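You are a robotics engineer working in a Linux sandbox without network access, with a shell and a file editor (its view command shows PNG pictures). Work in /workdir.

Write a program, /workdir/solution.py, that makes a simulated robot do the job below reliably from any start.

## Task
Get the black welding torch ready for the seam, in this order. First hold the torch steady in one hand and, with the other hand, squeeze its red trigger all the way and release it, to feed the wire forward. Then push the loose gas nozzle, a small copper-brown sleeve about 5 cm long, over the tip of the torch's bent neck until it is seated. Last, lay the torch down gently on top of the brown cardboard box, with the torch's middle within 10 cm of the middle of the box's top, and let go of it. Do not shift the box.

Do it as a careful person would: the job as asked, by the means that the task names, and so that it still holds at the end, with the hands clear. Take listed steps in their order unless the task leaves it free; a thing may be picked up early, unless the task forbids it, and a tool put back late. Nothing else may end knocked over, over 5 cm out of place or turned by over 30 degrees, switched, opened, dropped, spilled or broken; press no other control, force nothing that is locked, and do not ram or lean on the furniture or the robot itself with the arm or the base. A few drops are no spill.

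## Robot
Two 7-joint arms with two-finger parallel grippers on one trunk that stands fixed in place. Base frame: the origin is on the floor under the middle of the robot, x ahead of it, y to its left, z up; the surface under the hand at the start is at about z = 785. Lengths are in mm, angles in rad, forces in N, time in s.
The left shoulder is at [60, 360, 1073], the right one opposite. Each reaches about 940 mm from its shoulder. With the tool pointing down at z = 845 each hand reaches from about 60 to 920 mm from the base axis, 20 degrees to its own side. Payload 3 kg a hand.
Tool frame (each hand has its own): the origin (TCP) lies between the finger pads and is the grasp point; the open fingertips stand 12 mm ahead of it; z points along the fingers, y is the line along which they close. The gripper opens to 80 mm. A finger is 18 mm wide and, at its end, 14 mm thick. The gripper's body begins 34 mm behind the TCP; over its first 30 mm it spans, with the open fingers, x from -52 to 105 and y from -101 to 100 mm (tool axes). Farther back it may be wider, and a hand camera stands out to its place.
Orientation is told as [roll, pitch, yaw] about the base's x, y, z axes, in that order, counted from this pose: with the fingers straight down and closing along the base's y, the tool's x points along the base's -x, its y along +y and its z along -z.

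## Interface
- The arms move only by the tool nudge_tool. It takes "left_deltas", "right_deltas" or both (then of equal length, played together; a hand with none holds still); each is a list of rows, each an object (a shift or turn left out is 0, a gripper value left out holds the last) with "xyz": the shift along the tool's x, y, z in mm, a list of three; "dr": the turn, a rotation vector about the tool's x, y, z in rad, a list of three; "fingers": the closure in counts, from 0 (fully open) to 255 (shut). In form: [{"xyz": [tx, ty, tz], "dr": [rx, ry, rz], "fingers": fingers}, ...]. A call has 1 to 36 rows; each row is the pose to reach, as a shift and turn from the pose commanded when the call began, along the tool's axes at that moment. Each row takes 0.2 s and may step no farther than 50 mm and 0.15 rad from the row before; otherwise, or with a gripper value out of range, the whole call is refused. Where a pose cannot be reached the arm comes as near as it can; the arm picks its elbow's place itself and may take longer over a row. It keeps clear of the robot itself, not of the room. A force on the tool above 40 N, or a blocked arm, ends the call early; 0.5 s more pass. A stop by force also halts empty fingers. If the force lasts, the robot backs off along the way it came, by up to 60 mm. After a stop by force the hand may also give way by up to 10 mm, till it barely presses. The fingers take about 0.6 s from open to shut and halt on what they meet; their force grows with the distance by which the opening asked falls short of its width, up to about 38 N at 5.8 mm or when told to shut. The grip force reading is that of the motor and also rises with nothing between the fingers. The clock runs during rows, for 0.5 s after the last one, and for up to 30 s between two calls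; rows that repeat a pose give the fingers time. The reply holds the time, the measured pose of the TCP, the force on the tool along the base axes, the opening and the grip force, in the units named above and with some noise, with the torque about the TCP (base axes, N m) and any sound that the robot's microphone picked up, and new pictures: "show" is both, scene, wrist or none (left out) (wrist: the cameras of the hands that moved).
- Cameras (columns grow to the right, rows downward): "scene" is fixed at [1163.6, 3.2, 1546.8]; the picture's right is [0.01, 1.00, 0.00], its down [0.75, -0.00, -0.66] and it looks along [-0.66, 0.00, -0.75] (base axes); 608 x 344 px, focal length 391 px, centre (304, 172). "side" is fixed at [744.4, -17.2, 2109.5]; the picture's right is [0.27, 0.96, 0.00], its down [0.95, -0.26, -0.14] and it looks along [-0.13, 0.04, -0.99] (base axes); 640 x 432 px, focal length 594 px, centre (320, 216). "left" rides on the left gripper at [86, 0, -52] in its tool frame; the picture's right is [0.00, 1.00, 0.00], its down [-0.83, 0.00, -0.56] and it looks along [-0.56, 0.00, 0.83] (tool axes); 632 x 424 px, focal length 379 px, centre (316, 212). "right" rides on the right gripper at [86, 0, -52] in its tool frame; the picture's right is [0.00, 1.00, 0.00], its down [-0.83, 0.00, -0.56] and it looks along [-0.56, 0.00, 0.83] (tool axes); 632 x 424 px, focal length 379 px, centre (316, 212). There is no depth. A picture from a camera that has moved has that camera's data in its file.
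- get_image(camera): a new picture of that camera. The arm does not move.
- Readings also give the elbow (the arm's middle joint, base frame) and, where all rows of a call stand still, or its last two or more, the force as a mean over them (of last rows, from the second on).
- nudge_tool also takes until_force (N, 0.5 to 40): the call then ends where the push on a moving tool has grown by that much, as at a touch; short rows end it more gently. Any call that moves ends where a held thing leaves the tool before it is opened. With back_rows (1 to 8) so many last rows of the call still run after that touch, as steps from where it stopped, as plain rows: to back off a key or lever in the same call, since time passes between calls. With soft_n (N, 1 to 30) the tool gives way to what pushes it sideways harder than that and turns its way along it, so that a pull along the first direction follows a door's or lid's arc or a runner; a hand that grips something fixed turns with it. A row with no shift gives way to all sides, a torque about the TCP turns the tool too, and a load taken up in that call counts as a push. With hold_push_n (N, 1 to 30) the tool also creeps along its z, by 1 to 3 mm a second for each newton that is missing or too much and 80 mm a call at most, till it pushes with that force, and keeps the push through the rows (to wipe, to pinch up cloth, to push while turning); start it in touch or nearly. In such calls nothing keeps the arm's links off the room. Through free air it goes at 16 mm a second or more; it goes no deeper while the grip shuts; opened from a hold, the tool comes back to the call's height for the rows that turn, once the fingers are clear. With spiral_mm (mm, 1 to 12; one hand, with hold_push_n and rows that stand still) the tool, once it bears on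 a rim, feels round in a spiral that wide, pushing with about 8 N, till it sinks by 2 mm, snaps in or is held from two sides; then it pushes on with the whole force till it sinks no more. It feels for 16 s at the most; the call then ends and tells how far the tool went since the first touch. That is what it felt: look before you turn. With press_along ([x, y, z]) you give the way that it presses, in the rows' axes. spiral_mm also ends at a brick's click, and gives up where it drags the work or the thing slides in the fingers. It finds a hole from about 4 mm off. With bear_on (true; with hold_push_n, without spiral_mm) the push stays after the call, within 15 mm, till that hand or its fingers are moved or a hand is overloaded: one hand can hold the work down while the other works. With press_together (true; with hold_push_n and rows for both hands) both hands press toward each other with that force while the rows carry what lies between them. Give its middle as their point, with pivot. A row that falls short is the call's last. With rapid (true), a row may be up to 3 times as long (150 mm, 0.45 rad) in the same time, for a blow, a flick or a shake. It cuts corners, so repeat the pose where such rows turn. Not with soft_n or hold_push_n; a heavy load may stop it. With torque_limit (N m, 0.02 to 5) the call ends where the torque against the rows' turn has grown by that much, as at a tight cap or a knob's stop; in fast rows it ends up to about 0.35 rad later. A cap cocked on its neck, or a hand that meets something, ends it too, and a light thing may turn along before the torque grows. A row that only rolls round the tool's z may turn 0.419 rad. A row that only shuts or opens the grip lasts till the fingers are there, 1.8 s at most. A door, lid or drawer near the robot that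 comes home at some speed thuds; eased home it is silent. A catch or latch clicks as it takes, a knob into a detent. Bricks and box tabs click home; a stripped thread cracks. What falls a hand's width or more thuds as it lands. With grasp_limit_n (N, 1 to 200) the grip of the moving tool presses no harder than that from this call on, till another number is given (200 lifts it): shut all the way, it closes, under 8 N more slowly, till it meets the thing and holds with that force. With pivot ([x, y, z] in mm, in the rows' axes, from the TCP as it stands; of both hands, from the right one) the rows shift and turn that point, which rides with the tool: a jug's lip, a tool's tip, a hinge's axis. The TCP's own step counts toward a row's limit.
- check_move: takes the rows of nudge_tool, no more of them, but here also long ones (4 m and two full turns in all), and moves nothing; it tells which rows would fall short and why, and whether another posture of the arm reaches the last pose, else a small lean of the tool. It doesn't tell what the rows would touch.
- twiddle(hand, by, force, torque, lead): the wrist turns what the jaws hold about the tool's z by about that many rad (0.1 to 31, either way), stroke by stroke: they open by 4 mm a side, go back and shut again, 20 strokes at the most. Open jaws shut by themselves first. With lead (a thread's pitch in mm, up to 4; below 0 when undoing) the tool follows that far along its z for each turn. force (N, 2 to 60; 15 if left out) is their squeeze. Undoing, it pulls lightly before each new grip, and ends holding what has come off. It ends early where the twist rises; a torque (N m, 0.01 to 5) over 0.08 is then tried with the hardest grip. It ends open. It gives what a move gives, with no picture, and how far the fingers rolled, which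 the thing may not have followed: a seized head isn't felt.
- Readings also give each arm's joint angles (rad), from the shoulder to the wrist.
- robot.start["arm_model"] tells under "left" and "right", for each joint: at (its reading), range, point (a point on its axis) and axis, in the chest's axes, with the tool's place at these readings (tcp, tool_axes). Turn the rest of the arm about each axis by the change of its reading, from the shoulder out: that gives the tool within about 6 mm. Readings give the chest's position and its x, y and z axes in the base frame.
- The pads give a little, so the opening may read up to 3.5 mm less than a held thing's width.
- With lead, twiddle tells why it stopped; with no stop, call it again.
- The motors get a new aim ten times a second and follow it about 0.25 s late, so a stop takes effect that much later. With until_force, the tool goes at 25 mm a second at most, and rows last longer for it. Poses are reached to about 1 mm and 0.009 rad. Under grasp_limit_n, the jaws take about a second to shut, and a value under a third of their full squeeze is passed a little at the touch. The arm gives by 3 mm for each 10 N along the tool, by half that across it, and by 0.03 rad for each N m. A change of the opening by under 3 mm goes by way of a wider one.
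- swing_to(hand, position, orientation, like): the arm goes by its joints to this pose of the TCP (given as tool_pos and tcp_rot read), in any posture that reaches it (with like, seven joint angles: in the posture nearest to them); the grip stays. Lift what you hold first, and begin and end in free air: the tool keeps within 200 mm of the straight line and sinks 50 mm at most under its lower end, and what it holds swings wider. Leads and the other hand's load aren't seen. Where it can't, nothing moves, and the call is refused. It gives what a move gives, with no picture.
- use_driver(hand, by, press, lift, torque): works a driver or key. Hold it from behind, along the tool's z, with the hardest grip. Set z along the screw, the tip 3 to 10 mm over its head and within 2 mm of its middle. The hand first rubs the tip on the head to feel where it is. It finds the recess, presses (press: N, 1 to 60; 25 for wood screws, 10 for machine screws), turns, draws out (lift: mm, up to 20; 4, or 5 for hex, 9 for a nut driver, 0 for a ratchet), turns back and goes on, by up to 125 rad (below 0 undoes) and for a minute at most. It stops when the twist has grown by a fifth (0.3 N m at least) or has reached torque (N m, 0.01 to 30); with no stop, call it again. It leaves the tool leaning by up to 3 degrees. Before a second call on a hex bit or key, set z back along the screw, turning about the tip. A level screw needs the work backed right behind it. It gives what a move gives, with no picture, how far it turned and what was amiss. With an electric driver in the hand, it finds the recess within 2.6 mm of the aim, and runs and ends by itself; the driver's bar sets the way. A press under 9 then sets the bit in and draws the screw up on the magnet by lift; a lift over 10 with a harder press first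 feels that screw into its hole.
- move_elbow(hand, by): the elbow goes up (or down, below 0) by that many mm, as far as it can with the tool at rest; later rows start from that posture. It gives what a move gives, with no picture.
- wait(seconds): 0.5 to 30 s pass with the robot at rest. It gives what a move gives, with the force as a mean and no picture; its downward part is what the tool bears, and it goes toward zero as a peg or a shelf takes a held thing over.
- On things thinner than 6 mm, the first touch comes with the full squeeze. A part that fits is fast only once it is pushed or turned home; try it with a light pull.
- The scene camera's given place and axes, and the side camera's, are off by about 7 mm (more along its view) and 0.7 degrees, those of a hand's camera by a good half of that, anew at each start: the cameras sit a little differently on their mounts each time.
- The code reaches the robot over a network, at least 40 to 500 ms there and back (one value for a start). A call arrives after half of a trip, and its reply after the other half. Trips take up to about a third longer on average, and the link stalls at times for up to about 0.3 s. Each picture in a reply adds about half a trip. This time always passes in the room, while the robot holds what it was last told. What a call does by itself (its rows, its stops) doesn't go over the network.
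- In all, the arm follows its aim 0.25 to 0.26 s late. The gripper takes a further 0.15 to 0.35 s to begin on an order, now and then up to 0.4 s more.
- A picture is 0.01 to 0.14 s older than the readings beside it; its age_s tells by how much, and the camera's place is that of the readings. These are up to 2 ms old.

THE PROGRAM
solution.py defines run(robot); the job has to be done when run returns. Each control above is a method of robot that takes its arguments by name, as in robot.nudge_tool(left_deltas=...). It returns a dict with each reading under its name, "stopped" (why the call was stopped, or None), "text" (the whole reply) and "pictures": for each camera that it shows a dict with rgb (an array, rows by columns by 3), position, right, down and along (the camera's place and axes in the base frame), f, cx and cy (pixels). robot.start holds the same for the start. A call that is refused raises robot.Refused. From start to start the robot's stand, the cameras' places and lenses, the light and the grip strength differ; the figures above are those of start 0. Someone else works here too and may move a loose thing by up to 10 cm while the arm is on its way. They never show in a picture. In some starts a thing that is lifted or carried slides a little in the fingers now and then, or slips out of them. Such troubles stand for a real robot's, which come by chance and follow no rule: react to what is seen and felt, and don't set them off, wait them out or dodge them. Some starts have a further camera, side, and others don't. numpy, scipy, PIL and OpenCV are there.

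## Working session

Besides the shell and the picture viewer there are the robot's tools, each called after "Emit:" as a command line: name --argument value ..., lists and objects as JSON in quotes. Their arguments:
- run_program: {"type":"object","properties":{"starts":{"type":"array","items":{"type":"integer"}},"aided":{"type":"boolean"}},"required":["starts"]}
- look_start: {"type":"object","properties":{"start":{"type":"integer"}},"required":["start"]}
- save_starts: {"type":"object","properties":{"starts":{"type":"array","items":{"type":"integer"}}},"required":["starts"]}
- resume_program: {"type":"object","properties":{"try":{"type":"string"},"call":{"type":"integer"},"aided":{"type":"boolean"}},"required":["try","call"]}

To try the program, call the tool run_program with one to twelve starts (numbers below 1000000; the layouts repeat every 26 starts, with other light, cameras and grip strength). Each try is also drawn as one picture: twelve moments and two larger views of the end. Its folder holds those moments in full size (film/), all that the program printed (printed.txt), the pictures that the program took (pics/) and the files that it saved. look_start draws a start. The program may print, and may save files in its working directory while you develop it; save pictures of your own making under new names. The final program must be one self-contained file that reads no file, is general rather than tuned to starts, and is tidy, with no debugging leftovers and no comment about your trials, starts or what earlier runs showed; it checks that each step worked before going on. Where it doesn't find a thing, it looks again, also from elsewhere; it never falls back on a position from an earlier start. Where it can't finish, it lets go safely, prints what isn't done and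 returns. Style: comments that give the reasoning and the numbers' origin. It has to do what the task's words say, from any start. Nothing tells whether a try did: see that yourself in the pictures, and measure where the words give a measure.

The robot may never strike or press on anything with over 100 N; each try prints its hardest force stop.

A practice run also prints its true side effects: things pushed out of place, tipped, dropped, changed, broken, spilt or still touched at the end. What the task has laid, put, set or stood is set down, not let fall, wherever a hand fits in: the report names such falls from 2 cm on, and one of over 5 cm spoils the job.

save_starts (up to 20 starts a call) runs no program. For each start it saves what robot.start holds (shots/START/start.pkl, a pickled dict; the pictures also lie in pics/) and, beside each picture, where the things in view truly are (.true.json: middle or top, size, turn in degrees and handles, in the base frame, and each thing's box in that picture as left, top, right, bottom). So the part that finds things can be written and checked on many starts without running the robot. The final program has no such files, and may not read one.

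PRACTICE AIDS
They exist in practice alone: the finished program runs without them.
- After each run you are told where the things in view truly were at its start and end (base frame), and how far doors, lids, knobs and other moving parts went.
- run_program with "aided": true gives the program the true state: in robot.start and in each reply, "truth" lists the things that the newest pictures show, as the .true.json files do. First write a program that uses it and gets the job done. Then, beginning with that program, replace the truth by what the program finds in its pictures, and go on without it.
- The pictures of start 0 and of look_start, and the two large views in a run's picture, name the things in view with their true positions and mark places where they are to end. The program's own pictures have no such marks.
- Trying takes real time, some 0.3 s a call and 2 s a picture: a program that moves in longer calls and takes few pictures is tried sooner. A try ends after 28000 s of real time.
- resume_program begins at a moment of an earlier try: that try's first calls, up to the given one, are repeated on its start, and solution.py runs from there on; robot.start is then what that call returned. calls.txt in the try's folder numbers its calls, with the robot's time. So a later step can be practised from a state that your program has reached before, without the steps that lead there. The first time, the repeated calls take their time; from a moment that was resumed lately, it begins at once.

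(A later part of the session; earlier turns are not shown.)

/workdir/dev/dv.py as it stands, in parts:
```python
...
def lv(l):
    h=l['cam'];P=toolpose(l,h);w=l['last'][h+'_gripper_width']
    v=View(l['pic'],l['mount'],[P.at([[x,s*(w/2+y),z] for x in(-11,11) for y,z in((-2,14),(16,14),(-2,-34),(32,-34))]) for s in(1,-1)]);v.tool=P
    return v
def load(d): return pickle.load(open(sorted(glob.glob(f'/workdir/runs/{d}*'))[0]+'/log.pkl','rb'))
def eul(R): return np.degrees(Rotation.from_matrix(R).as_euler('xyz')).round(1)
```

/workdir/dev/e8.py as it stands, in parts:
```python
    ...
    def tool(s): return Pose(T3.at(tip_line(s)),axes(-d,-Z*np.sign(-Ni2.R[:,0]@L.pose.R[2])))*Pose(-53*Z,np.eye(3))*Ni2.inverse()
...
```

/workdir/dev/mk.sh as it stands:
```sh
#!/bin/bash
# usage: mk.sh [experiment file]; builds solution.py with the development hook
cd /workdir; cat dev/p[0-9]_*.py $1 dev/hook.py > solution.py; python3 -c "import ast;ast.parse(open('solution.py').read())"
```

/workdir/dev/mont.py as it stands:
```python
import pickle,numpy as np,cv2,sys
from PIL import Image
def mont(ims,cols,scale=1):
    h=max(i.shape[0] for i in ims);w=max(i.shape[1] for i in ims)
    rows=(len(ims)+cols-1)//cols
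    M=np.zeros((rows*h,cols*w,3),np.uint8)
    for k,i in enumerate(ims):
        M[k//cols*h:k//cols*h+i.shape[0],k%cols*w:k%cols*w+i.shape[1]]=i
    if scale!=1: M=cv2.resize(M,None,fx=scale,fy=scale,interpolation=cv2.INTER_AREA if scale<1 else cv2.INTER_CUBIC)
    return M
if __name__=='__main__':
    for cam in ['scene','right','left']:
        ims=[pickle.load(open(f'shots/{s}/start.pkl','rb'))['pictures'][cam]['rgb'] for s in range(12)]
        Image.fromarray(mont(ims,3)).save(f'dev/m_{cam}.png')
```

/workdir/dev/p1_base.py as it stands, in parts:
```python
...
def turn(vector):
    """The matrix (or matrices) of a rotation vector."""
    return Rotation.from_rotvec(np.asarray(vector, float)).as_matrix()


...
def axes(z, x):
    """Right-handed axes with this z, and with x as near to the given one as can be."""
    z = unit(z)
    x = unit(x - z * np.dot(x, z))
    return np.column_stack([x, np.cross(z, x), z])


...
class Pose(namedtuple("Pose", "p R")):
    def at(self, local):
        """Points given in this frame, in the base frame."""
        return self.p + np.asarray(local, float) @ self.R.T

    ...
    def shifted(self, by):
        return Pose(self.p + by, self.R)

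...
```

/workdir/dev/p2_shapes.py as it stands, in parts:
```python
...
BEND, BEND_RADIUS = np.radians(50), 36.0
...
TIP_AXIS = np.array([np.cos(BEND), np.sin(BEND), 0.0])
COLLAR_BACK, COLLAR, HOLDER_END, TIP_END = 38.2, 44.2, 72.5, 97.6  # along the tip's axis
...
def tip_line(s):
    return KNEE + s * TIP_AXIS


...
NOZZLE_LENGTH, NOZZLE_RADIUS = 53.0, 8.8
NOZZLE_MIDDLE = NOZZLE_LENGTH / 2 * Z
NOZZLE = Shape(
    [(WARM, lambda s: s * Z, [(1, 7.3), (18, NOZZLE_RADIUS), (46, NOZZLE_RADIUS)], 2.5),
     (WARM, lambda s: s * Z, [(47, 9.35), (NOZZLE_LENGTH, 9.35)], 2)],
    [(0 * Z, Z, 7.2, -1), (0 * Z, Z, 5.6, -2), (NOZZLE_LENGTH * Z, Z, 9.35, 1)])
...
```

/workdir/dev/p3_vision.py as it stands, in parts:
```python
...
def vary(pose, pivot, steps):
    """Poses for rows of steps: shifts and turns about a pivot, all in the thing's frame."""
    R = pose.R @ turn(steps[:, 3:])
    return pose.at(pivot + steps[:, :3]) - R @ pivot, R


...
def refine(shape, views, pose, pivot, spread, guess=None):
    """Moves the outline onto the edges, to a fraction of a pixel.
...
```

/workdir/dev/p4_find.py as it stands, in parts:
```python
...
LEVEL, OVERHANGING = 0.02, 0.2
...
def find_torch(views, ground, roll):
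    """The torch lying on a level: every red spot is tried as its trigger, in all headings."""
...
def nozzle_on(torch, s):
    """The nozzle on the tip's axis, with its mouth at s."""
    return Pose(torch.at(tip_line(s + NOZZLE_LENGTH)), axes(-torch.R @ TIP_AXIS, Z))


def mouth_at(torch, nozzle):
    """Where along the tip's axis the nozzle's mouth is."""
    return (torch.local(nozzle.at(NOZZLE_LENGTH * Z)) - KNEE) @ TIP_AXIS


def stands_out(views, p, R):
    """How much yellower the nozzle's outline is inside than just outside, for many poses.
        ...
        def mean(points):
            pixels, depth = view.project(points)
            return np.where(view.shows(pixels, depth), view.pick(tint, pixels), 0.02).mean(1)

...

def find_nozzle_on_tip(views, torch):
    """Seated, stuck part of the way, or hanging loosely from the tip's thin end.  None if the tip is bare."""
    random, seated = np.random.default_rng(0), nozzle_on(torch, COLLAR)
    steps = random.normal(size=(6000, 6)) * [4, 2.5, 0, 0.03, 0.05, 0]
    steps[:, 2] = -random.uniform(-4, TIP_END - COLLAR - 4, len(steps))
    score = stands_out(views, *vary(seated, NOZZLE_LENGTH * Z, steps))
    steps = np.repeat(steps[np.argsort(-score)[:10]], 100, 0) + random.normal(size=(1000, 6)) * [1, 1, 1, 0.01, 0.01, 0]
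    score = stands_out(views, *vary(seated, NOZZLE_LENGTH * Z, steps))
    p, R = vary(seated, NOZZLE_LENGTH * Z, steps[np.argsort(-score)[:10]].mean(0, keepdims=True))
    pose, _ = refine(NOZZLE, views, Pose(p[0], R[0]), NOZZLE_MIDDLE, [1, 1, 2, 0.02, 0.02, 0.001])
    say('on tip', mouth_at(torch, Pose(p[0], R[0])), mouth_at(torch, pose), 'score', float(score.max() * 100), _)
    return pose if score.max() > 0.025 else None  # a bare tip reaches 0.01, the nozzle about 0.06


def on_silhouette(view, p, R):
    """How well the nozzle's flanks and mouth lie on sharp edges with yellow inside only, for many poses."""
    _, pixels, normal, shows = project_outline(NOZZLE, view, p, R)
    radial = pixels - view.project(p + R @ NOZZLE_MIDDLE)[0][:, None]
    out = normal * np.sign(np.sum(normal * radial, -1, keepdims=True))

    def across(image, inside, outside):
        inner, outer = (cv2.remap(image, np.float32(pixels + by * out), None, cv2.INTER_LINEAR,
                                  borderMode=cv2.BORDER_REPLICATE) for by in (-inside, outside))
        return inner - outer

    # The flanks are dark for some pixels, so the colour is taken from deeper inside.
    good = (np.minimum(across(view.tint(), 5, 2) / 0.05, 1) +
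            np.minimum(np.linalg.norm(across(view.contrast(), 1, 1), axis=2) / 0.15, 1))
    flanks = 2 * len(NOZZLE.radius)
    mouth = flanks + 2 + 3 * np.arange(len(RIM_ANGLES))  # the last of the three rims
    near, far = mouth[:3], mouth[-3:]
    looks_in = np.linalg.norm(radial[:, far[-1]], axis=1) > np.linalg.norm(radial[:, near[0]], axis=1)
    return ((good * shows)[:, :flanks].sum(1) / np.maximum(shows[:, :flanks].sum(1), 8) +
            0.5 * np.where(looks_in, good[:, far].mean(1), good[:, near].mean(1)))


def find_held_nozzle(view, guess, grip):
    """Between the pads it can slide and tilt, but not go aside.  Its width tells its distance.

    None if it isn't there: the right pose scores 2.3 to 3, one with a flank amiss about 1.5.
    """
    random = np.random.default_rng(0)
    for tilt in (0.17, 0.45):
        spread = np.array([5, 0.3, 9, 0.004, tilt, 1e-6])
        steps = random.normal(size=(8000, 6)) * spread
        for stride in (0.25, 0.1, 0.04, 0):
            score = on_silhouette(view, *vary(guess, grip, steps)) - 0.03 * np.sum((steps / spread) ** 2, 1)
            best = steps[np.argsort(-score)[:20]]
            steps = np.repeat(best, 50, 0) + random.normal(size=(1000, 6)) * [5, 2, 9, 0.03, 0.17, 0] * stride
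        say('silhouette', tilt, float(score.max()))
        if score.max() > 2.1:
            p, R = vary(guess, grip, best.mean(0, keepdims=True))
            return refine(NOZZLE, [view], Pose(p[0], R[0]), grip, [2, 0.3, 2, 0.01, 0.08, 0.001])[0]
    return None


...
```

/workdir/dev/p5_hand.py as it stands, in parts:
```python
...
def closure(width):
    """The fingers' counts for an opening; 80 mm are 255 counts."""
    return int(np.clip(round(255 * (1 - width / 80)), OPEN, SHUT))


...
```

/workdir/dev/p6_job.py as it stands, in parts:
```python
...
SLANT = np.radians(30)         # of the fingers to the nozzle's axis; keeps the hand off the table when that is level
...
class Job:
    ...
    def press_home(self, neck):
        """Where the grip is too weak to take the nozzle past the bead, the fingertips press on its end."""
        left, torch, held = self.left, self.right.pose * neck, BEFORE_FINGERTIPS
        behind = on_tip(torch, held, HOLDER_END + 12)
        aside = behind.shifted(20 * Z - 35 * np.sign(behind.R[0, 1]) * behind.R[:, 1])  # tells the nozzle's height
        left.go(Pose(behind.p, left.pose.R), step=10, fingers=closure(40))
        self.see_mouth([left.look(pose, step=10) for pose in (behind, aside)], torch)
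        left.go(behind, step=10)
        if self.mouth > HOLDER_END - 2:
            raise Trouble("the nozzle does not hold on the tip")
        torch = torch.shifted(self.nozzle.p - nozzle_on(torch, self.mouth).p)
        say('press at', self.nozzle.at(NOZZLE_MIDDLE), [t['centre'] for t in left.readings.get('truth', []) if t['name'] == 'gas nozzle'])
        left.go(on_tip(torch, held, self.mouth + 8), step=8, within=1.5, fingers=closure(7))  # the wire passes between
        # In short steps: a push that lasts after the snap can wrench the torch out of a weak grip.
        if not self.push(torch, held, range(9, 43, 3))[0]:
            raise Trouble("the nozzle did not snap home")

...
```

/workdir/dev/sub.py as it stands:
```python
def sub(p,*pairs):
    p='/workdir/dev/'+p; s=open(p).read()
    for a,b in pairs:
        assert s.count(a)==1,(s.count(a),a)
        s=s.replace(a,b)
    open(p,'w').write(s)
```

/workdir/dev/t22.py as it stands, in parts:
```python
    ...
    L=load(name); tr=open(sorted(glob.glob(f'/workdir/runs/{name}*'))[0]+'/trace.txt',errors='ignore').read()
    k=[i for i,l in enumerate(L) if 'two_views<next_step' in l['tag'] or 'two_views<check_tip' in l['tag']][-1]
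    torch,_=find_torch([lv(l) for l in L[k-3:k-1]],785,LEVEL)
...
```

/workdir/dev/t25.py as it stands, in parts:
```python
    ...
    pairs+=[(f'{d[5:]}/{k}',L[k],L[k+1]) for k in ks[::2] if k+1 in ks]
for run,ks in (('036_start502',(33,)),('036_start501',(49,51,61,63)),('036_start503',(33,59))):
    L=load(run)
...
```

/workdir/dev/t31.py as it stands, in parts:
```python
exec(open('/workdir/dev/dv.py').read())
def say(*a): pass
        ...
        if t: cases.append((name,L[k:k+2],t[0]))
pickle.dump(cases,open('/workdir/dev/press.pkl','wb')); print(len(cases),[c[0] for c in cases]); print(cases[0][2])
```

```bash
cd /workdir && cat > dev/t32.py <<'E'
exec(open('/workdir/dev/dv.py').read())
def say(*a): pass
cases=pickle.load(open('/workdir/dev/press.pkl','rb'))
def coarse(views,torch,both):
    random, seated = np.random.default_rng(0), nozzle_on(torch, COLLAR)
    steps = random.normal(size=(6000, 6)) * [4, 2.5, 0, 0.03, 0.05, 0]
    steps[:, 2] = -random.uniform(-4, TIP_END - COLLAR - 4, len(steps))
    def sc(steps):
        p,R=vary(seated, NOZZLE_LENGTH * Z, steps); s=stands_out(views,p,R)
        return s+both*np.mean([on_silhouette(v,p,R) for v in views],0) if both else s
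    score = sc(steps)
    for stride in ((1,0.4) if both else (1,)):
        steps = np.repeat(steps[np.argsort(-score)[:10]], 100, 0) + random.normal(size=(1000, 6)) * [1, 1, 1, 0.01, 0.01, 0]*stride
        score = sc(steps)
    p, R = vary(seated, NOZZLE_LENGTH * Z, steps[np.argsort(-score)[:10]].mean(0, keepdims=True))
    return Pose(p[0],R[0])
E=[]
for name,ls,t in cases:
    if name=='037_start18': continue
    vs=[lv(l) for l in ls]; tool=vs[0].tool
    slant=np.arcsin(-tool.R[2,2])
    best=None
    sl=SLANT if slant<0.75 else np.radians(57)
    n=tool*Pose(np.array([9.,0,12]),turn(sl*Y)); out=-n.R[:,2]
    R=axes(n.R[:,0],out)@turn(-BEND*Z); torch=Pose(n.p-R@tip_line(HOLDER_END+12+53),R)
    row=[]
    for both in (0,0.02,0.05):
        c=coarse(vs,torch,both); r,s=refine(NOZZLE, vs, c, NOZZLE_MIDDLE, [1, 1, 2, 0.02, 0.02, 0.001])
        for q in (c,r): row.append((q.at(NOZZLE_MIDDLE)-t['centre'])@n.R)
    E.append(row); print(name,' '.join('%5.1f%5.1f|'%(e[0],e[1]) for e in row),round(s,2),flush=True)
E=np.array(E); print('rms',np.sqrt((E**2).mean(0)).round(2)); print('max',abs(E).max(0).round(1))
E
python3 dev/t32.py
```

```text
027_start10  -4.2  1.7|  -4.3  0.4|   0.6  0.1|   0.8 -0.2|   0.5 -0.1|   0.5 -0.3| 1.0
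027_start12   1.3  1.3|   1.1 -0.4|   0.7 -0.1|   0.9 -0.4|   1.0 -0.1|   1.2 -0.4| 0.96
027_start9   1.6  0.3|   1.0 -0.4|  -0.3  0.0|  -0.0 -0.4|  -0.6 -0.1|  -0.2 -0.4| 0.99
028_start13  -3.1  1.4|  -3.1  0.2|  -0.8 -0.1|  -0.2 -0.4|  -0.6 -0.3|  -0.0 -0.5| 1.0
028_start14  -3.1  1.2|  -3.1  0.6|   0.0  0.8|  -0.0  0.5|   1.4  0.6|   1.2  0.5| 0.94
028_start15   2.3  1.8|   1.8  0.7|  -1.2  0.9|  -0.8  0.7|  -1.3  0.8|  -0.9  0.7| 1.0
028_start17  -3.7  1.7|  -3.7  0.7|  -4.1  0.9|  -3.9  0.7|  -2.7  0.7|  -2.5  0.5| 0.67
028_start17  -2.1  1.2|  -1.4 -0.1|  -0.4  0.6|  -0.0 -0.2|  -2.0  0.1|  -1.4 -0.2| 0.87
029_start17   0.5  1.1|  -0.0 -0.3|  -1.4 -0.3|  -0.7 -0.4|  -1.1 -0.3|  -0.9 -0.5| 0.84
029_start18   2.5  1.1|   1.4  0.8|   1.0  0.9|   0.8  0.6|  -0.3  0.5|  -0.5  0.3| 0.96
029_start19   2.4  2.0|   0.5  0.6|  -0.7  0.6|  -0.2  0.5|  -0.5  0.6|  -0.2  0.5| 1.0
029_start20   5.5  1.8|   5.5  1.6|   3.1  1.0|   2.0  0.4|   1.8  0.6|   1.8  0.3| 0.53
029_start22   1.8  1.1|   1.7  0.5|  -0.9 -0.2|  -0.7 -0.4|  -1.4 -0.3|  -0.9 -0.4| 0.83
035_start4   0.1  1.9|  -0.3  0.1|   2.1  1.0|   1.6  0.5|   0.9  0.3|   0.7  0.2| 0.64
035_start6  -1.0  1.2|   0.1  0.0|   0.1  0.2|   0.4  0.0|  -0.1  0.1|   0.4  0.0| 1.0
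035_start7   2.2  1.0|   2.0  0.2|   2.7  0.5|   2.3  0.2|   2.2  0.4|   2.0  0.2| 0.78
035_start8   2.6  0.9|   0.8 -0.4|   0.3 -0.4|   0.2 -0.5|   0.3 -0.5|   0.2 -0.5| 1.0
037_start11   0.2  1.5|  -0.3  0.3|  -0.0  0.3|  -0.4  0.3|  -0.3  0.2|  -0.4  0.3| 0.96
037_start12   0.7  1.9|   0.9  0.6|   0.0  0.9|   0.7  0.6|   0.6  0.8|   1.0  0.6| 1.0
037_start14   0.2  1.4|   0.2  0.2|  -0.6  0.4|  -0.1  0.2|  -0.5  0.3|  -0.2  0.2| 0.96
037_start20   2.0  2.1|   1.9  0.7|  -0.5  0.4|  -0.3  0.0|  -0.8  0.3|  -0.4  0.0| 1.0
037_start21   3.7  1.6|   2.2  0.5|   1.0  0.5|   1.5  0.3|   0.7  0.4|   1.4  0.3| 0.96
038_start1   1.0  1.5|   0.2  0.5|   0.2  1.0|   0.3  0.5|  -0.5  0.6|  -0.1  0.4| 0.99
038_start12  -1.3  1.4|  -0.6  0.5|  -1.7  1.0|  -1.0  0.4|  -0.8  0.7|  -0.2  0.5| 0.79
038_start2  -0.6  0.6|   0.1 -0.7|   0.1 -0.4|   0.5 -0.7|   0.4 -0.5|   0.6 -0.7| 0.85
038_start20  -1.6  1.5|  -1.4  0.1|  -1.3  0.6|  -1.0  0.1|  -1.4  0.4|  -1.1  0.1| 0.84
038_start3  -1.0  2.0|  -0.7  1.3|  -2.3  0.4|  -1.6  0.2|  -1.9  0.4|  -1.6  0.2| 0.91
038_start4   1.1  0.6|   0.5 -0.7|  -1.3 -0.4|  -0.9 -0.9|  -1.1 -0.7|  -0.8 -1.0| 0.52
038_start5   2.2  2.1|   1.2  0.8|   0.7  1.2|   0.2  0.7|  -0.1  0.8|   0.0  0.6| 0.91
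039_start1  -1.0  1.7|   0.0  0.4|  -1.0  1.1|  -0.2  0.3|   0.3  0.6|   0.7  0.5| 0.94
039_start1   0.5  2.3|   0.5  1.2|   0.6  1.7|   0.6  1.2|   0.0  1.4|   0.3  1.1| 0.93
039_start12   1.0  0.9|   0.7  0.1|   1.0  0.4|   0.7  0.1|   0.9  0.3|   0.6  0.1| 0.89
039_start3   1.6  1.1|   0.7  0.2|  -0.8  0.2|  -0.9 -0.1|  -0.8  0.1|  -0.9 -0.2| 0.82
039_start4  -0.7  1.0|  -0.4 -0.4|  -1.7  0.2|  -1.1 -0.4|  -0.9 -0.2|  -0.6 -0.6| 0.49
039_start5   0.1  2.1|   0.2  1.2|  -2.5 -0.2|  -1.4 -0.5|  -0.0  0.0|  -0.1 -0.3| 0.9
rms [[2.13 1.5  4.45]
 [1.8  0.64 4.26]
 [1.43 0.69 2.08]
 [1.13 0.48 1.85]
 [1.1  0.52 4.78]
 [0.96 0.47 4.57]]
max [[ 5.5  2.3 17.9]
 [ 5.5  1.6 17.5]
 [ 4.1  1.7  5.3]
 [ 3.9  1.2  4.9]
 [ 2.7  1.4 14.4]
 [ 2.5  1.1 14. ]]
```

```bash
cd /workdir && cat > dev/t33.py <<'E'
exec(open('/workdir/dev/dv.py').read())
S=[]
def say(*a): S.append(a)
import os
from multiprocessing import Pool
cv2.setNumThreads(1)
def new(views, torch,w):
    random, seated = np.random.default_rng(0), nozzle_on(torch, COLLAR)
    steps = random.normal(size=(6000, 6)) * [4, 2.5, 0, 0.03, 0.05, 0]
    steps[:, 2] = -random.uniform(-4, TIP_END - COLLAR - 4, len(steps))
    for stride in (1, 0.4, 0):
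        p, R = vary(seated, NOZZLE_LENGTH * Z, steps)
        colour = stands_out(views, p, R)
        best = steps[np.argsort(-colour - w * np.mean([on_silhouette(view, p, R) for view in views], 0))[:10]]
        steps = np.repeat(best, 100, 0) + random.normal(size=(1000, 6)) * [1, 1, 1, 0.01, 0.01, 0] * stride
    p, R = vary(seated, NOZZLE_LENGTH * Z, best.mean(0, keepdims=True))
    pose, _ = refine(NOZZLE, views, Pose(p[0], R[0]), NOZZLE_MIDDLE, [1, 1, 2, 0.02, 0.02, 0.001])
    return round(mouth_at(torch,pose),1), round(colour.max()*100,1)
def one(name):
    out=[]
    L=load(name)
    ks=[i for i,l in enumerate(L) if 'two_views<next_step' in l['tag'] or 'two_views<check_tip' in l['tag']][::2]
    if name=='036_start502': ks=[38]
    for k in ks:
        vs=[lv(l) for l in L[k:k+2]]
        torch,s=find_torch([lv(l) for l in L[k-2:k]],785,LEVEL)
        find_nozzle_on_tip(vs,torch); o=S[-1]
        out.append((name,k,(round(o[2],1),round(o[4],1)),new(vs,torch,0.02)))
    return out
names=[n for n in sorted(os.listdir('/workdir/runs')) if n>='026' and os.path.exists(f'/workdir/runs/{n}/log.pkl')]
with Pool(os.cpu_count()) as P: R=sum(P.map(one,names,1),[])
seat=[r for r in R if r[2][1]>2.5 and r[2][0]<49.2]
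a=np.array([r[2]+r[3] for r in seat]); print(len(a),'seated: min',a.min(0),'max',a.max(0),'mean',a.mean(0))
for r in R:
    if r not in seat or r[3][0]>48 or r[3][1]<4: print(r[0],r[1],np.array(r[2]),np.array(r[3]))
E
nproc; time OMP_NUM_THREADS=1 python3 dev/t33.py
```

```text
2
66 seated: min [44.   2.7 44.1  2.5] max [47.9  7.6 47.6  7.6] mean [46.033  6.556 45.92   6.629]
026_start2 40 [89.2  7. ] [89.5  6.9]
026_start2 54 [95.5  1.9] [46.2  1.1]
026_start2 70 [47.3  1.1] [51.2  0.9]
026_start2 86 [49.5  1.1] [51.5  0.8]
026_start3 45 [61.7  6.3] [62.1  6.3]
026_start6 61 [47.9  2.7] [44.7  2.5]
027_start8 38 [74.6  7.6] [74.6  7.6]
028_start14 38 [62.2  6.8] [62.1  6.8]
029_start18 38 [62.1  7.9] [62.1  7.9]
029_start20 38 [61.1  6. ] [61.1  6.1]
035_start10 51 [43.8  0.8] [42.1  0.7]
035_start2 40 [76.  7.] [75.9  7. ]
035_start4 38 [61.1  6.5] [61.   6.4]
036_start502 38 [91.4  3.5] [92.2  3.6]
037_start13 38 [74.1  6.8] [74.4  6.9]
037_start13 45 [41.4  0.9] [45.9  0.2]
037_start13 54 [67.5  0.7] [47.5  0.3]
037_start13 63 [40.3  0.7] [46.3  0.3]
037_start14 38 [62.3  7.3] [62.4  7.3]
037_start16 85 [39.7  1. ] [45.7  0.8]
037_start16 96 [40.9  0.9] [43.1  0.7]
037_start16 105 [43.6  0.9] [45.3  0.6]
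037_start18 40 [51.4  1.1] [52.7  0.7]
037_start18 49 [48.6  1. ] [50.9  0.8]
037_start18 77 [51.8  0.9] [50.2  0.6]
037_start18 89 [52.3  1.2] [51.6  0.5]
037_start18 100 [51.9  1. ] [44.5  0.6]
039_start5 50 [62.7  6.9] [62.8  7. ]
real	1m54.666s
user	3m27.450s
sys	0m9.974s
```

```bash
cd /workdir && grep -a -A16 "# entered" runs/039_start5/trace.txt | cut -c1-260 | sed -e 's/  */ /g'
```

```text
 # entered 65.56 None
166 412.1 l push<push n21 [584.7 91.8 845.6] [ 0 31 133] F [0.6, 0.2, 0.3] T [0.01, 0.03, 0.04] w 17.4 21.2 stopped in row 8 (left hand): the arm was blocked (arm near the other arm); the commanded pose is now the measured one 
167 413.6 l force<force n4 [584.7 91.9 845.7] [ 0 31 133] F [0.3, 0.1, 0.3] T [0.0, -0.07, 0.0] w 17.4 21.0 
168 414.7 l force<push n2 [584.7 91.9 845.7] [ 0 31 133] F [0.6, -0.7, 0.8] T [0.03, 0.06, -0.03] w 17.4 21.3 pic 
 # push 24 -0.2 54.91 
169 415.9 l push<push n2 [584.7 91.9 845.7] [ 0 31 133] F [-0.4, -0.7, -0.4] T [-0.01, -0.03, -0.08] w 17.4 21.3 
170 417.5 l grip<slide_on n2 [584.7 92. 845.7] [ 0 31 133] F [0.8, -0.1, -0.2] T [0.0, 0.0, -0.01] w 30.3 0.1 
171 419.8 l press_home<fit_nozzle n8 [547.2 132.6 837.3] [ 0 31 133] F [-0.7, -0.3, 0.1] T [0.01, -0.02, -0.01] w 39.5 0.0 
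172 421.4 l press_home<fit_nozzle n7 [547.5 134.5 839.3] [ 2 47 133] F [0.0, 0.0, 0.2] T [-0.03, -0.01, -0.01] w 39.5 0.1 ['left hand out of reach, approached as far as the arm can: row 4 (row 4: joint 6, 7 at its end (1 is at the shoulder); short by 2.
173 422.6 l press_home<fit_nozzle n4 [547.4 133.9 840.7] [ 2 48 133] F [0.4, 0.2, 0.3] T [0.0, 0.01, 0.02] w 39.5 0.1 ['left hand out of reach, approached as far as the arm can: row 2 (row 2: joint 6, 7 at its end (1 is at the shoulder); short by 3.0 mm
174 423.7 l press_home<fit_nozzle n4 [547.8 134.3 842.6] [ 2 48 133] F [0.1, 0.2, -0.6] T [0.0, 0.01, 0.01] w 39.5 0.1 ['left hand out of reach, approached as far as the arm can: row 2 (row 2: joint 6, 7 at its end (1 is at the shoulder); short by 3.0 m
 # TROUBLE the left hand does not reach [547. 133. 838.]
175 425.0 l grip<release n2 [547.9 134.4 842.5] [ 2 48 133] F [-0.4, -0.2, -0.2] T [-0.01, 0.01, -0.01] w 55.4 0.2 
176 426.7 l release<let_go n5 [532.9 151.4 861.7] [ 2 48 133] F [-1.4, -0.6, -0.3] T [0.0, 0.0, 0.0] w 55.4 0.0 
177 428.6 l release<let_go n6 [532.4 150.9 960.1] [ 2 48 133] F [0.4, -0.5, -0.2] T [0.03, 0.05, -0.03] w 55.4 0.1 
178 430.3 r let_go n5 [635.2 -31.5 835.4] [-6 2 81] F [-1.2, -0.7, -5.2] T [0.12, -0.05, -0.12] w 13.2 20.6 
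179 432.2 r touch_down<let_go n5 [636.5 -31. 814.8] [-6 3 82] F [-2.1, -2.0, -4.1] T [-0.01, -0.04, -0.28] w 13.1 21.1 
```

```bash
cd /workdir && cat > dev/ed.py <<'E'
import sys,re; sys.path.insert(0,'/workdir/dev')
from sub import sub
s=open('/workdir/dev/p4_find.py').read()
a=s.index('def find_nozzle_on_tip'); b=s.index('def on_silhouette'); c=s.index('def find_held_nozzle')
new='''def find_nozzle_on_tip(views, torch):
    """Seated, stuck part of the way, or hanging loosely from the tip's thin end.  None if the tip is bare."""
    random, seated = np.random.default_rng(0), nozzle_on(torch, COLLAR)
    steps = random.normal(size=(6000, 6)) * [4, 2.5, 0, 0.03, 0.05, 0]
    steps[:, 2] = -random.uniform(-4, TIP_END - COLLAR - 4, len(steps))
    for stride in (1, 0.4, 0):
        p, R = vary(seated, NOZZLE_LENGTH * Z, steps)
        colour, edges = stands_out(views, p, R), np.mean([on_silhouette(view, p, R) for view in views], 0)
        best = steps[np.argsort(-colour - 0.02 * edges)[:10]]  # so both count about alike
        steps = np.repeat(best, 100, 0) + random.normal(size=(1000, 6)) * [1, 1, 1, 0.01, 0.01, 0] * stride
    p, R = vary(seated, NOZZLE_LENGTH * Z, best.mean(0, keepdims=True))
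    pose, _ = refine(NOZZLE, views, Pose(p[0], R[0]), NOZZLE_MIDDLE, [1, 1, 2, 0.02, 0.02, 0.001])
    say('on tip', mouth_at(torch, Pose(p[0], R[0])), mouth_at(torch, pose), 'score', float(colour.max() * 100), _)
    return pose if colour.max() > 0.022 else None  # a bare tip reaches 0.01, the nozzle about 0.06


'''
open('/workdir/dev/p4_find.py','w').write(s[:a]+s[b:c]+new+s[c:])
sub('p6_job.py',
('''        torch = torch.shifted(self.nozzle.p - nozzle_on(torch, self.mouth).p)
''','''        # Pressed on, the tip gives by 1.5 mm toward the outside of its bend; the aim allows for that.
        torch = torch.shifted(self.nozzle.p - nozzle_on(torch, self.mouth).p + 1.5 * torch.R @ np.cross(TIP_AXIS, Z))
'''),
('fingers=closure(7))','fingers=closure(8))'))
E
python3 dev/ed.py && python3 dev/mkf.py 12:carry3 3:carry3,grip21 4:carry3,grip21 5:carry3,grip21 1:grip20 2:grip20 6:grip20 7:stuck,grip20 20:none 23:carry2,grip20 && dev/mk.sh dev/faults.py
```

```text
(no output)
```

Emit:
run_program --starts '[12,3,4,5,1,2,6,7,20,23]' --aided true

```text
start 12: the program ran to its end; ended at 543 s after 235 calls; force stops 0; side effects: none; picture: runs/040_start12/film.png
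truly, at the start (base frame, mm): welding torch middle [532.0, -74.0, 804.0], turned -90.0 degrees; torch trigger middle [552.0, -84.0, 803.0], turned to -0.0 degrees (shut 0.0, open 8.0); wire carton middle [790.0, -10.0, 820.0], turned -90.0 degrees; gas nozzle middle [600.0, 220.0, 811.0], turned -90.0 degrees; angle bracket middle [787.0, -200.0, 804.0], turned -90.0 degrees; fillet base plate middle [770.0, -200.0, 787.0], turned -90.0 degrees; butt joint plate middle [764.0, 240.0, 787.0], turned -90.0 degrees; butt joint plate middle [816.0, 240.0, 787.0], turned -90.0 degrees; box section offcut middle [830.0, 442.0, 812.0], turned 0.0 degrees; near frame rail middle [945.0, -158.0, 869.0], turned -90.0 degrees; square tube middle [964.0, 411.0, 865.0], turned 0.0 degrees
truly, at the end (base frame, mm): welding torch middle [737.0, 11.0, 865.0], turned -134.0 degrees; torch trigger middle [744.0, -10.0, 867.0], turned to -0.0 degrees (shut 0.0, open 8.0); wire carton middle [790.0, -10.0, 820.0], turned -90.0 degrees; torch cable middle [505.0, -590.0, 777.0]; gas nozzle middle [730.0, 179.0, 859.0], turned 51.0 degrees; box section offcut middle [830.0, 442.0, 812.0], turned 0.0 degrees; butt joint plate middle [764.0, 240.0, 787.0], turned -90.0 degrees; angle bracket middle [787.0, -200.0, 804.0], turned -90.0 degrees; fillet base plate middle [770.0, -200.0, 787.0], turned -90.0 degrees; butt joint plate middle [816.0, 240.0, 787.0], turned -90.0 degrees
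truly, parts that move: torch trigger turns from 0 (shut) to 8 (open) degrees: -0 at the start, -0 to 8 on the way, -0 at the end; near clamp arm turns from 0 (shut) to 85 (open) degrees: 1.3 at the start, 1.3 to 1.3 on the way, 1.3 at the end; near clamp handle turns from 0 (shut) to 60 (open) degrees: -0 at the start, -0 to -0 on the way, -0 at the end
Trying again: induced slip
The wire is fed, the nozzle is seated and the torch lies on the box.

start 3: the program ran to its end; ended at 600 s after 269 calls; force stops 0; side effects: none; picture: runs/040_start3/film.png
truly, at the start (base frame, mm): welding torch middle [532.0, -124.0, 804.0], turned -90.0 degrees; torch trigger middle [552.0, -134.0, 803.0], turned to -0.0 degrees (shut 0.0, open 8.0); wire carton middle [790.0, -60.0, 820.0], turned -90.0 degrees; gas nozzle middle [600.0, 170.0, 811.0], turned -90.0 degrees; angle bracket middle [787.0, -250.0, 804.0], turned -90.0 degrees; fillet base plate middle [770.0, -250.0, 787.0], turned -90.0 degrees; butt joint plate middle [764.0, 190.0, 787.0], turned -90.0 degrees; butt joint plate middle [816.0, 190.0, 787.0], turned -90.0 degrees; box section offcut middle [830.0, 392.0, 812.0], turned 0.0 degrees; near frame rail middle [946.0, -208.0, 869.0], turned -90.0 degrees; torch cable middle [497.0, -662.0, 778.0]; near clamp arm middle [969.0, -481.0, 900.0], turned to 1.3 degrees (shut 0.0, open 85.0); square tube middle [964.0, 362.0, 865.0], turned 0.0 degrees; square tube middle [967.0, 383.0, 865.0], turned 0.0 degrees
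truly, at the end (base frame, mm): welding torch middle [734.0, -39.0, 865.0], turned -134.0 degrees; torch trigger middle [741.0, -59.0, 867.0], turned to -0.0 degrees (shut 0.0, open 8.0); wire carton middle [790.0, -60.0, 820.0], turned -90.0 degrees; torch cable middle [503.0, -640.0, 777.0]; box section offcut middle [830.0, 392.0, 812.0], turned 0.0 degrees; angle bracket middle [787.0, -250.0, 804.0], turned -90.0 degrees; fillet base plate middle [770.0, -250.0, 787.0], turned -90.0 degrees; gas nozzle middle [729.0, 130.0, 859.0], turned 17.0 degrees; butt joint plate middle [764.0, 190.0, 787.0], turned -90.0 degrees; butt joint plate middle [816.0, 190.0, 787.0], turned -90.0 degrees
truly, parts that move: torch trigger turns from 0 (shut) to 8 (open) degrees: -0 at the start, -0 to 8 on the way, -0 at the end; near clamp arm turns from 0 (shut) to 85 (open) degrees: 1.3 at the start, 1.3 to 1.3 on the way, 1.3 at the end
Trying again: stopped in row 21 (left hand): the held thing left the tool; the commanded pose is now the measured one
Trying again: induced slip
The wire is fed, the nozzle is seated and the torch lies on the box.

start 4: the program ran to its end; ended at 526 s after 231 calls; force stops 0; side effects: none; picture: runs/040_start4/film.png
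truly, at the start (base frame, mm): welding torch middle [532.0, -74.0, 804.0], turned -90.0 degrees; torch trigger middle [552.0, -84.0, 803.0], turned to -0.0 degrees (shut 0.0, open 8.0); wire carton middle [790.0, -10.0, 820.0], turned -90.0 degrees; gas nozzle middle [600.0, 220.0, 811.0], turned -90.0 degrees; butt joint plate middle [764.0, 240.0, 787.0], turned -90.0 degrees; angle bracket middle [787.0, -200.0, 804.0], turned -90.0 degrees; fillet base plate middle [770.0, -200.0, 787.0], turned -90.0 degrees; butt joint plate middle [816.0, 240.0, 787.0], turned -90.0 degrees; box section offcut middle [830.0, 442.0, 812.0], turned 0.0 degrees; near frame rail middle [945.0, -158.0, 869.0], turned -90.0 degrees; torch cable middle [497.0, -612.0, 778.0]; near clamp arm middle [969.0, -431.0, 900.0], turned to 1.3 degrees (shut 0.0, open 85.0); square tube middle [964.0, 411.0, 865.0], turned 0.0 degrees; square tube middle [967.0, 433.0, 865.0], turned 0.0 degrees; square tube middle [970.0, 454.0, 865.0], turned 0.0 degrees
truly, at the end (base frame, mm): welding torch middle [734.0, 10.0, 865.0], turned -134.0 degrees; torch trigger middle [741.0, -11.0, 867.0], turned to -0.0 degrees (shut 0.0, open 8.0); wire carton middle [790.0, -10.0, 820.0], turned -90.0 degrees; torch cable middle [504.0, -590.0, 777.0]; gas nozzle middle [727.0, 178.0, 859.0], turned 56.0 degrees; box section offcut middle [830.0, 442.0, 812.0], turned 0.0 degrees; butt joint plate middle [764.0, 240.0, 787.0], turned -90.0 degrees; angle bracket middle [787.0, -200.0, 804.0], turned -90.0 degrees; fillet base plate middle [770.0, -200.0, 787.0], turned -90.0 degrees; butt joint plate middle [816.0, 240.0, 787.0], turned -90.0 degrees
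truly, parts that move: torch trigger turns from 0 (shut) to 8 (open) degrees: -0 at the start, -0 to 8 on the way, -0 at the end; near clamp arm turns from 0 (shut) to 85 (open) degrees: 1.3 at the start, 1.3 to 1.3 on the way, 1.3 at the end
Trying again: induced slip
The wire is fed, the nozzle is seated and the torch lies on the box.

start 5: the program ran to its end; ended at 715 s after 309 calls; force stops 0; side effects: none; picture: runs/040_start5/film.png
truly, at the start (base frame, mm): welding torch middle [582.0, -124.0, 804.0], turned -90.0 degrees; torch trigger middle [602.0, -134.0, 803.0], turned to -0.0 degrees (shut 0.0, open 8.0); wire carton middle [840.0, -60.0, 820.0], turned -90.0 degrees; gas nozzle middle [650.0, 170.0, 811.0], turned -90.0 degrees; fillet base plate middle [820.0, -250.0, 787.0], turned -90.0 degrees; angle bracket middle [837.0, -250.0, 804.0], turned -90.0 degrees; torch cable middle [547.0, -662.0, 778.0]
truly, at the end (base frame, mm): welding torch middle [785.0, -41.0, 865.0], turned -133.0 degrees; torch trigger middle [793.0, -62.0, 867.0], turned to -0.0 degrees (shut 0.0, open 8.0); wire carton middle [840.0, -60.0, 820.0], turned -90.0 degrees; torch cable middle [555.0, -641.0, 777.0]; fillet base plate middle [820.0, -250.0, 787.0], turned -90.0 degrees; angle bracket middle [837.0, -250.0, 804.0], turned -90.0 degrees; gas nozzle middle [777.0, 126.0, 860.0], turned 48.0 degrees; box section offcut middle [880.0, 392.0, 812.0], turned 0.0 degrees; butt joint plate middle [814.0, 190.0, 787.0], turned -90.0 degrees
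truly, parts that move: torch trigger turns from 0 (shut) to 8 (open) degrees: -0 at the start, -0 to 8 on the way, -0 at the end
Trying again: induced slip
Trying again: the nozzle did not snap home
The wire is fed, the nozzle is seated and the torch lies on the box.

start 1: the program ran to its end; ended at 473 s after 194 calls; force stops 0; side effects: none; picture: runs/040_start1/film.png
truly, at the start (base frame, mm): welding torch middle [581.0, -124.0, 804.0], turned -90.0 degrees; torch trigger middle [602.0, -134.0, 803.0], turned to -0.0 degrees (shut 0.0, open 8.0); wire carton middle [840.0, -60.0, 820.0], turned -90.0 degrees; gas nozzle middle [650.0, 170.0, 811.0], turned -90.0 degrees; angle bracket middle [837.0, -250.0, 804.0], turned -90.0 degrees; fillet base plate middle [820.0, -250.0, 787.0], turned -90.0 degrees; butt joint plate middle [814.0, 190.0, 787.0], turned -90.0 degrees; butt joint plate middle [866.0, 190.0, 787.0], turned -90.0 degrees; near frame rail middle [995.0, -208.0, 869.0], turned -90.0 degrees
truly, at the end (base frame, mm): welding torch middle [790.0, -39.0, 865.0], turned -134.0 degrees; torch trigger middle [797.0, -60.0, 867.0], turned to -0.0 degrees (shut 0.0, open 8.0); wire carton middle [840.0, -60.0, 820.0], turned -90.0 degrees; torch cable middle [556.0, -640.0, 777.0]; box section offcut middle [880.0, 392.0, 812.0], turned 0.0 degrees; fillet base plate middle [820.0, -250.0, 787.0], turned -90.0 degrees; gas nozzle middle [785.0, 128.0, 860.0], turned 45.0 degrees; angle bracket middle [837.0, -250.0, 804.0], turned -90.0 degrees; butt joint plate middle [814.0, 190.0, 787.0], turned -90.0 degrees
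truly, parts that move: torch trigger turns from 0 (shut) to 8 (open) degrees: -0 at the start, -0 to 8 on the way, -0 at the end; near clamp arm turns from 0 (shut) to 85 (open) degrees: 1.3 at the start, 1.3 to 1.3 on the way, 1.3 at the end; near clamp handle turns from 0 (shut) to 60 (open) degrees: -0 at the start, -0 to -0 on the way, -0 at the end
The wire is fed, the nozzle is seated and the torch lies on the box.

start 2: the program ran to its end; ended at 417 s after 181 calls; force stops 0; side effects: none; picture: runs/040_start2/film.png
truly, at the start (base frame, mm): welding torch middle [531.0, -174.0, 804.0], turned -90.0 degrees; torch trigger middle [551.0, -184.0, 803.0], turned to -0.0 degrees (shut 0.0, open 8.0); wire carton middle [790.0, -110.0, 820.0], turned -90.0 degrees; gas nozzle middle [600.0, 120.0, 811.0], turned -90.0 degrees; butt joint plate middle [764.0, 140.0, 787.0], turned -90.0 degrees; butt joint plate middle [816.0, 140.0, 787.0], turned -90.0 degrees; box section offcut middle [830.0, 342.0, 812.0], turned 0.0 degrees; square tube middle [964.0, 311.0, 865.0], turned 0.0 degrees; square tube middle [967.0, 333.0, 865.0], turned 0.0 degrees; fillet base plate middle [770.0, -300.0, 787.0], turned -90.0 degrees; angle bracket middle [787.0, -300.0, 804.0], turned -90.0 degrees; square tube middle [970.0, 354.0, 865.0], turned 0.0 degrees
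truly, at the end (base frame, mm): welding torch middle [739.0, -86.0, 865.0], turned -136.0 degrees; torch trigger middle [745.0, -107.0, 867.0], turned to -0.0 degrees (shut 0.0, open 8.0); wire carton middle [790.0, -110.0, 820.0], turned -90.0 degrees; angle bracket middle [787.0, -300.0, 804.0], turned -90.0 degrees; fillet base plate middle [770.0, -300.0, 787.0], turned -90.0 degrees; box section offcut middle [830.0, 342.0, 812.0], turned 0.0 degrees; torch cable middle [502.0, -689.0, 777.0]; gas nozzle middle [740.0, 81.0, 859.0], turned 51.0 degrees; butt joint plate middle [764.0, 140.0, 787.0], turned -90.0 degrees
truly, parts that move: torch trigger turns from 0 (shut) to 8 (open) degrees: -0 at the start, -0 to 8 on the way, -0 at the end; near clamp handle turns from 0 (shut) to 60 (open) degrees: -0 at the start, -0 to -0 on the way, -0 at the end
The wire is fed, the nozzle is seated and the torch lies on the box.

start 6: the program ran to its end; ended at 450 s after 197 calls; force stops 0; side effects: none; picture: runs/040_start6/film.png
truly, at the start (base frame, mm): welding torch middle [531.0, -174.0, 804.0], turned -90.0 degrees; torch trigger middle [551.0, -184.0, 803.0], turned to -0.0 degrees (shut 0.0, open 8.0); wire carton middle [790.0, -110.0, 820.0], turned -90.0 degrees; gas nozzle middle [600.0, 120.0, 811.0], turned -90.0 degrees; butt joint plate middle [764.0, 140.0, 787.0], turned -90.0 degrees; angle bracket middle [787.0, -300.0, 804.0], turned -90.0 degrees; fillet base plate middle [770.0, -300.0, 787.0], turned -90.0 degrees; butt joint plate middle [816.0, 140.0, 787.0], turned -90.0 degrees; box section offcut middle [830.0, 342.0, 812.0], turned 0.0 degrees
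truly, at the end (base frame, mm): welding torch middle [732.0, -93.0, 866.0], turned -133.0 degrees; torch trigger middle [740.0, -113.0, 868.0], turned to -0.0 degrees (shut 0.0, open 8.0); wire carton middle [790.0, -110.0, 820.0], turned -90.0 degrees; angle bracket middle [787.0, -300.0, 804.0], turned -90.0 degrees; fillet base plate middle [770.0, -300.0, 787.0], turned -90.0 degrees; box section offcut middle [830.0, 342.0, 812.0], turned 0.0 degrees; torch cable middle [505.0, -691.0, 777.0]; gas nozzle middle [723.0, 75.0, 861.0], turned 47.0 degrees; butt joint plate middle [764.0, 140.0, 787.0], turned -90.0 degrees
truly, parts that move: torch trigger turns from 0 (shut) to 8 (open) degrees: -0 at the start, -0 to 8 on the way, -0 at the end
The wire is fed, the nozzle is seated and the torch lies on the box.

start 7: the program ran to its end; ended at 585 s after 263 calls; force stops 0; side effects: none; picture: runs/040_start7/film.png
truly, at the start (base frame, mm): welding torch middle [531.0, -124.0, 804.0], turned -90.0 degrees; torch trigger middle [552.0, -134.0, 803.0], turned to -0.0 degrees (shut 0.0, open 8.0); wire carton middle [790.0, -60.0, 820.0], turned -90.0 degrees; gas nozzle middle [600.0, 170.0, 811.0], turned -90.0 degrees; butt joint plate middle [764.0, 190.0, 787.0], turned -90.0 degrees; angle bracket middle [787.0, -250.0, 804.0], turned -90.0 degrees; fillet base plate middle [770.0, -250.0, 787.0], turned -90.0 degrees; butt joint plate middle [816.0, 190.0, 787.0], turned -90.0 degrees; box section offcut middle [830.0, 392.0, 812.0], turned 0.0 degrees; near frame rail middle [945.0, -208.0, 869.0], turned -90.0 degrees
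truly, at the end (base frame, mm): welding torch middle [734.0, -40.0, 865.0], turned -133.0 degrees; torch trigger middle [742.0, -61.0, 867.0], turned to -0.0 degrees (shut 0.0, open 8.0); wire carton middle [790.0, -60.0, 820.0], turned -90.0 degrees; torch cable middle [506.0, -640.0, 777.0]; box section offcut middle [830.0, 392.0, 812.0], turned 0.0 degrees; angle bracket middle [787.0, -250.0, 804.0], turned -90.0 degrees; fillet base plate middle [770.0, -250.0, 787.0], turned -90.0 degrees; gas nozzle middle [725.0, 127.0, 860.0], turned 45.0 degrees; butt joint plate middle [764.0, 190.0, 787.0], turned -90.0 degrees; butt joint plate middle [816.0, 190.0, 787.0], turned -90.0 degrees
truly, parts that move: torch trigger turns from 0 (shut) to 8 (open) degrees: -0 at the start, -0 to 8 on the way, -0 at the end; near clamp arm turns from 0 (shut) to 85 (open) degrees: 1.3 at the start, 1.3 to 1.3 on the way, 1.3 at the end; near clamp handle turns from 0 (shut) to 60 (open) degrees: -0 at the start, -0 to -0 on the way, -0 at the end
Trying again: stopped in row 16 (left hand): the held thing left the tool; the commanded pose is now the measured one
Trying again: induced slip
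The wire is fed, the nozzle is seated and the torch lies on the box.

start 20: the program ran to its end; ended at 410 s after 178 calls; force stops 0; side effects: none; picture: runs/040_start20/film.png
truly, at the start (base frame, mm): welding torch middle [532.0, -74.0, 804.0], turned -90.0 degrees; torch trigger middle [552.0, -84.0, 803.0], turned to -0.0 degrees (shut 0.0, open 8.0); wire carton middle [790.0, -10.0, 820.0], turned -90.0 degrees; gas nozzle middle [600.0, 220.0, 811.0], turned -90.0 degrees; butt joint plate middle [764.0, 240.0, 787.0], turned -90.0 degrees; butt joint plate middle [816.0, 240.0, 787.0], turned -90.0 degrees; box section offcut middle [830.0, 442.0, 812.0], turned 0.0 degrees; angle bracket middle [787.0, -200.0, 804.0], turned -90.0 degrees; fillet base plate middle [770.0, -200.0, 787.0], turned -90.0 degrees; square tube middle [964.0, 412.0, 865.0], turned 0.0 degrees; square tube middle [967.0, 433.0, 865.0], turned 0.0 degrees; square tube middle [970.0, 454.0, 865.0], turned 0.0 degrees
truly, at the end (base frame, mm): welding torch middle [733.0, 11.0, 865.0], turned -133.0 degrees; torch trigger middle [740.0, -9.0, 867.0], turned to -0.0 degrees (shut 0.0, open 8.0); wire carton middle [790.0, -10.0, 820.0], turned -90.0 degrees; torch cable middle [504.0, -590.0, 777.0]; gas nozzle middle [726.0, 179.0, 860.0], turned 46.0 degrees; box section offcut middle [830.0, 442.0, 812.0], turned 0.0 degrees; butt joint plate middle [764.0, 240.0, 787.0], turned -90.0 degrees; angle bracket middle [787.0, -200.0, 804.0], turned -90.0 degrees; fillet base plate middle [770.0, -200.0, 787.0], turned -90.0 degrees; butt joint plate middle [816.0, 240.0, 787.0], turned -90.0 degrees
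truly, parts that move: torch trigger turns from 0 (shut) to 8 (open) degrees: -0 at the start, -0 to 8 on the way, -0 at the end
The wire is fed, the nozzle is seated and the torch lies on the box.

start 23: the program ran to its end; ended at 563 s after 224 calls; force stops 0; side effects: none; picture: runs/040_start23/film.png
truly, at the start (base frame, mm): welding torch middle [531.0, -124.0, 804.0], turned -90.0 degrees; torch trigger middle [552.0, -134.0, 803.0], turned to -0.0 degrees (shut 0.0, open 8.0); wire carton middle [790.0, -60.0, 820.0], turned -90.0 degrees; gas nozzle middle [600.0, 170.0, 811.0], turned -90.0 degrees; angle bracket middle [787.0, -250.0, 804.0], turned -90.0 degrees; fillet base plate middle [770.0, -250.0, 787.0], turned -90.0 degrees; butt joint plate middle [764.0, 190.0, 787.0], turned -90.0 degrees; butt joint plate middle [816.0, 190.0, 787.0], turned -90.0 degrees; box section offcut middle [830.0, 392.0, 812.0], turned 0.0 degrees; near frame rail middle [945.0, -208.0, 869.0], turned -90.0 degrees
truly, at the end (base frame, mm): welding torch middle [732.0, -39.0, 865.0], turned -134.0 degrees; torch trigger middle [739.0, -60.0, 867.0], turned to -0.0 degrees (shut 0.0, open 8.0); wire carton middle [790.0, -60.0, 820.0], turned -90.0 degrees; torch cable middle [504.0, -640.0, 777.0]; angle bracket middle [787.0, -250.0, 804.0], turned -90.0 degrees; fillet base plate middle [770.0, -250.0, 787.0], turned -90.0 degrees; gas nozzle middle [726.0, 128.0, 860.0], turned 55.0 degrees; butt joint plate middle [764.0, 190.0, 787.0], turned -90.0 degrees; butt joint plate middle [816.0, 190.0, 787.0], turned -90.0 degrees
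truly, parts that move: torch trigger turns from 0 (shut) to 8 (open) degrees: -0 at the start, -0 to 8 on the way, -0 at the end; near clamp arm turns from 0 (shut) to 85 (open) degrees: 1.3 at the start, 1.3 to 1.3 on the way, 1.3 at the end; near clamp handle turns from 0 (shut) to 60 (open) degrees: -0 at the start, -0 to -0 on the way, -0 at the end
Trying again: induced slip
The wire is fed, the nozzle is seated and the torch lies on the box.
```

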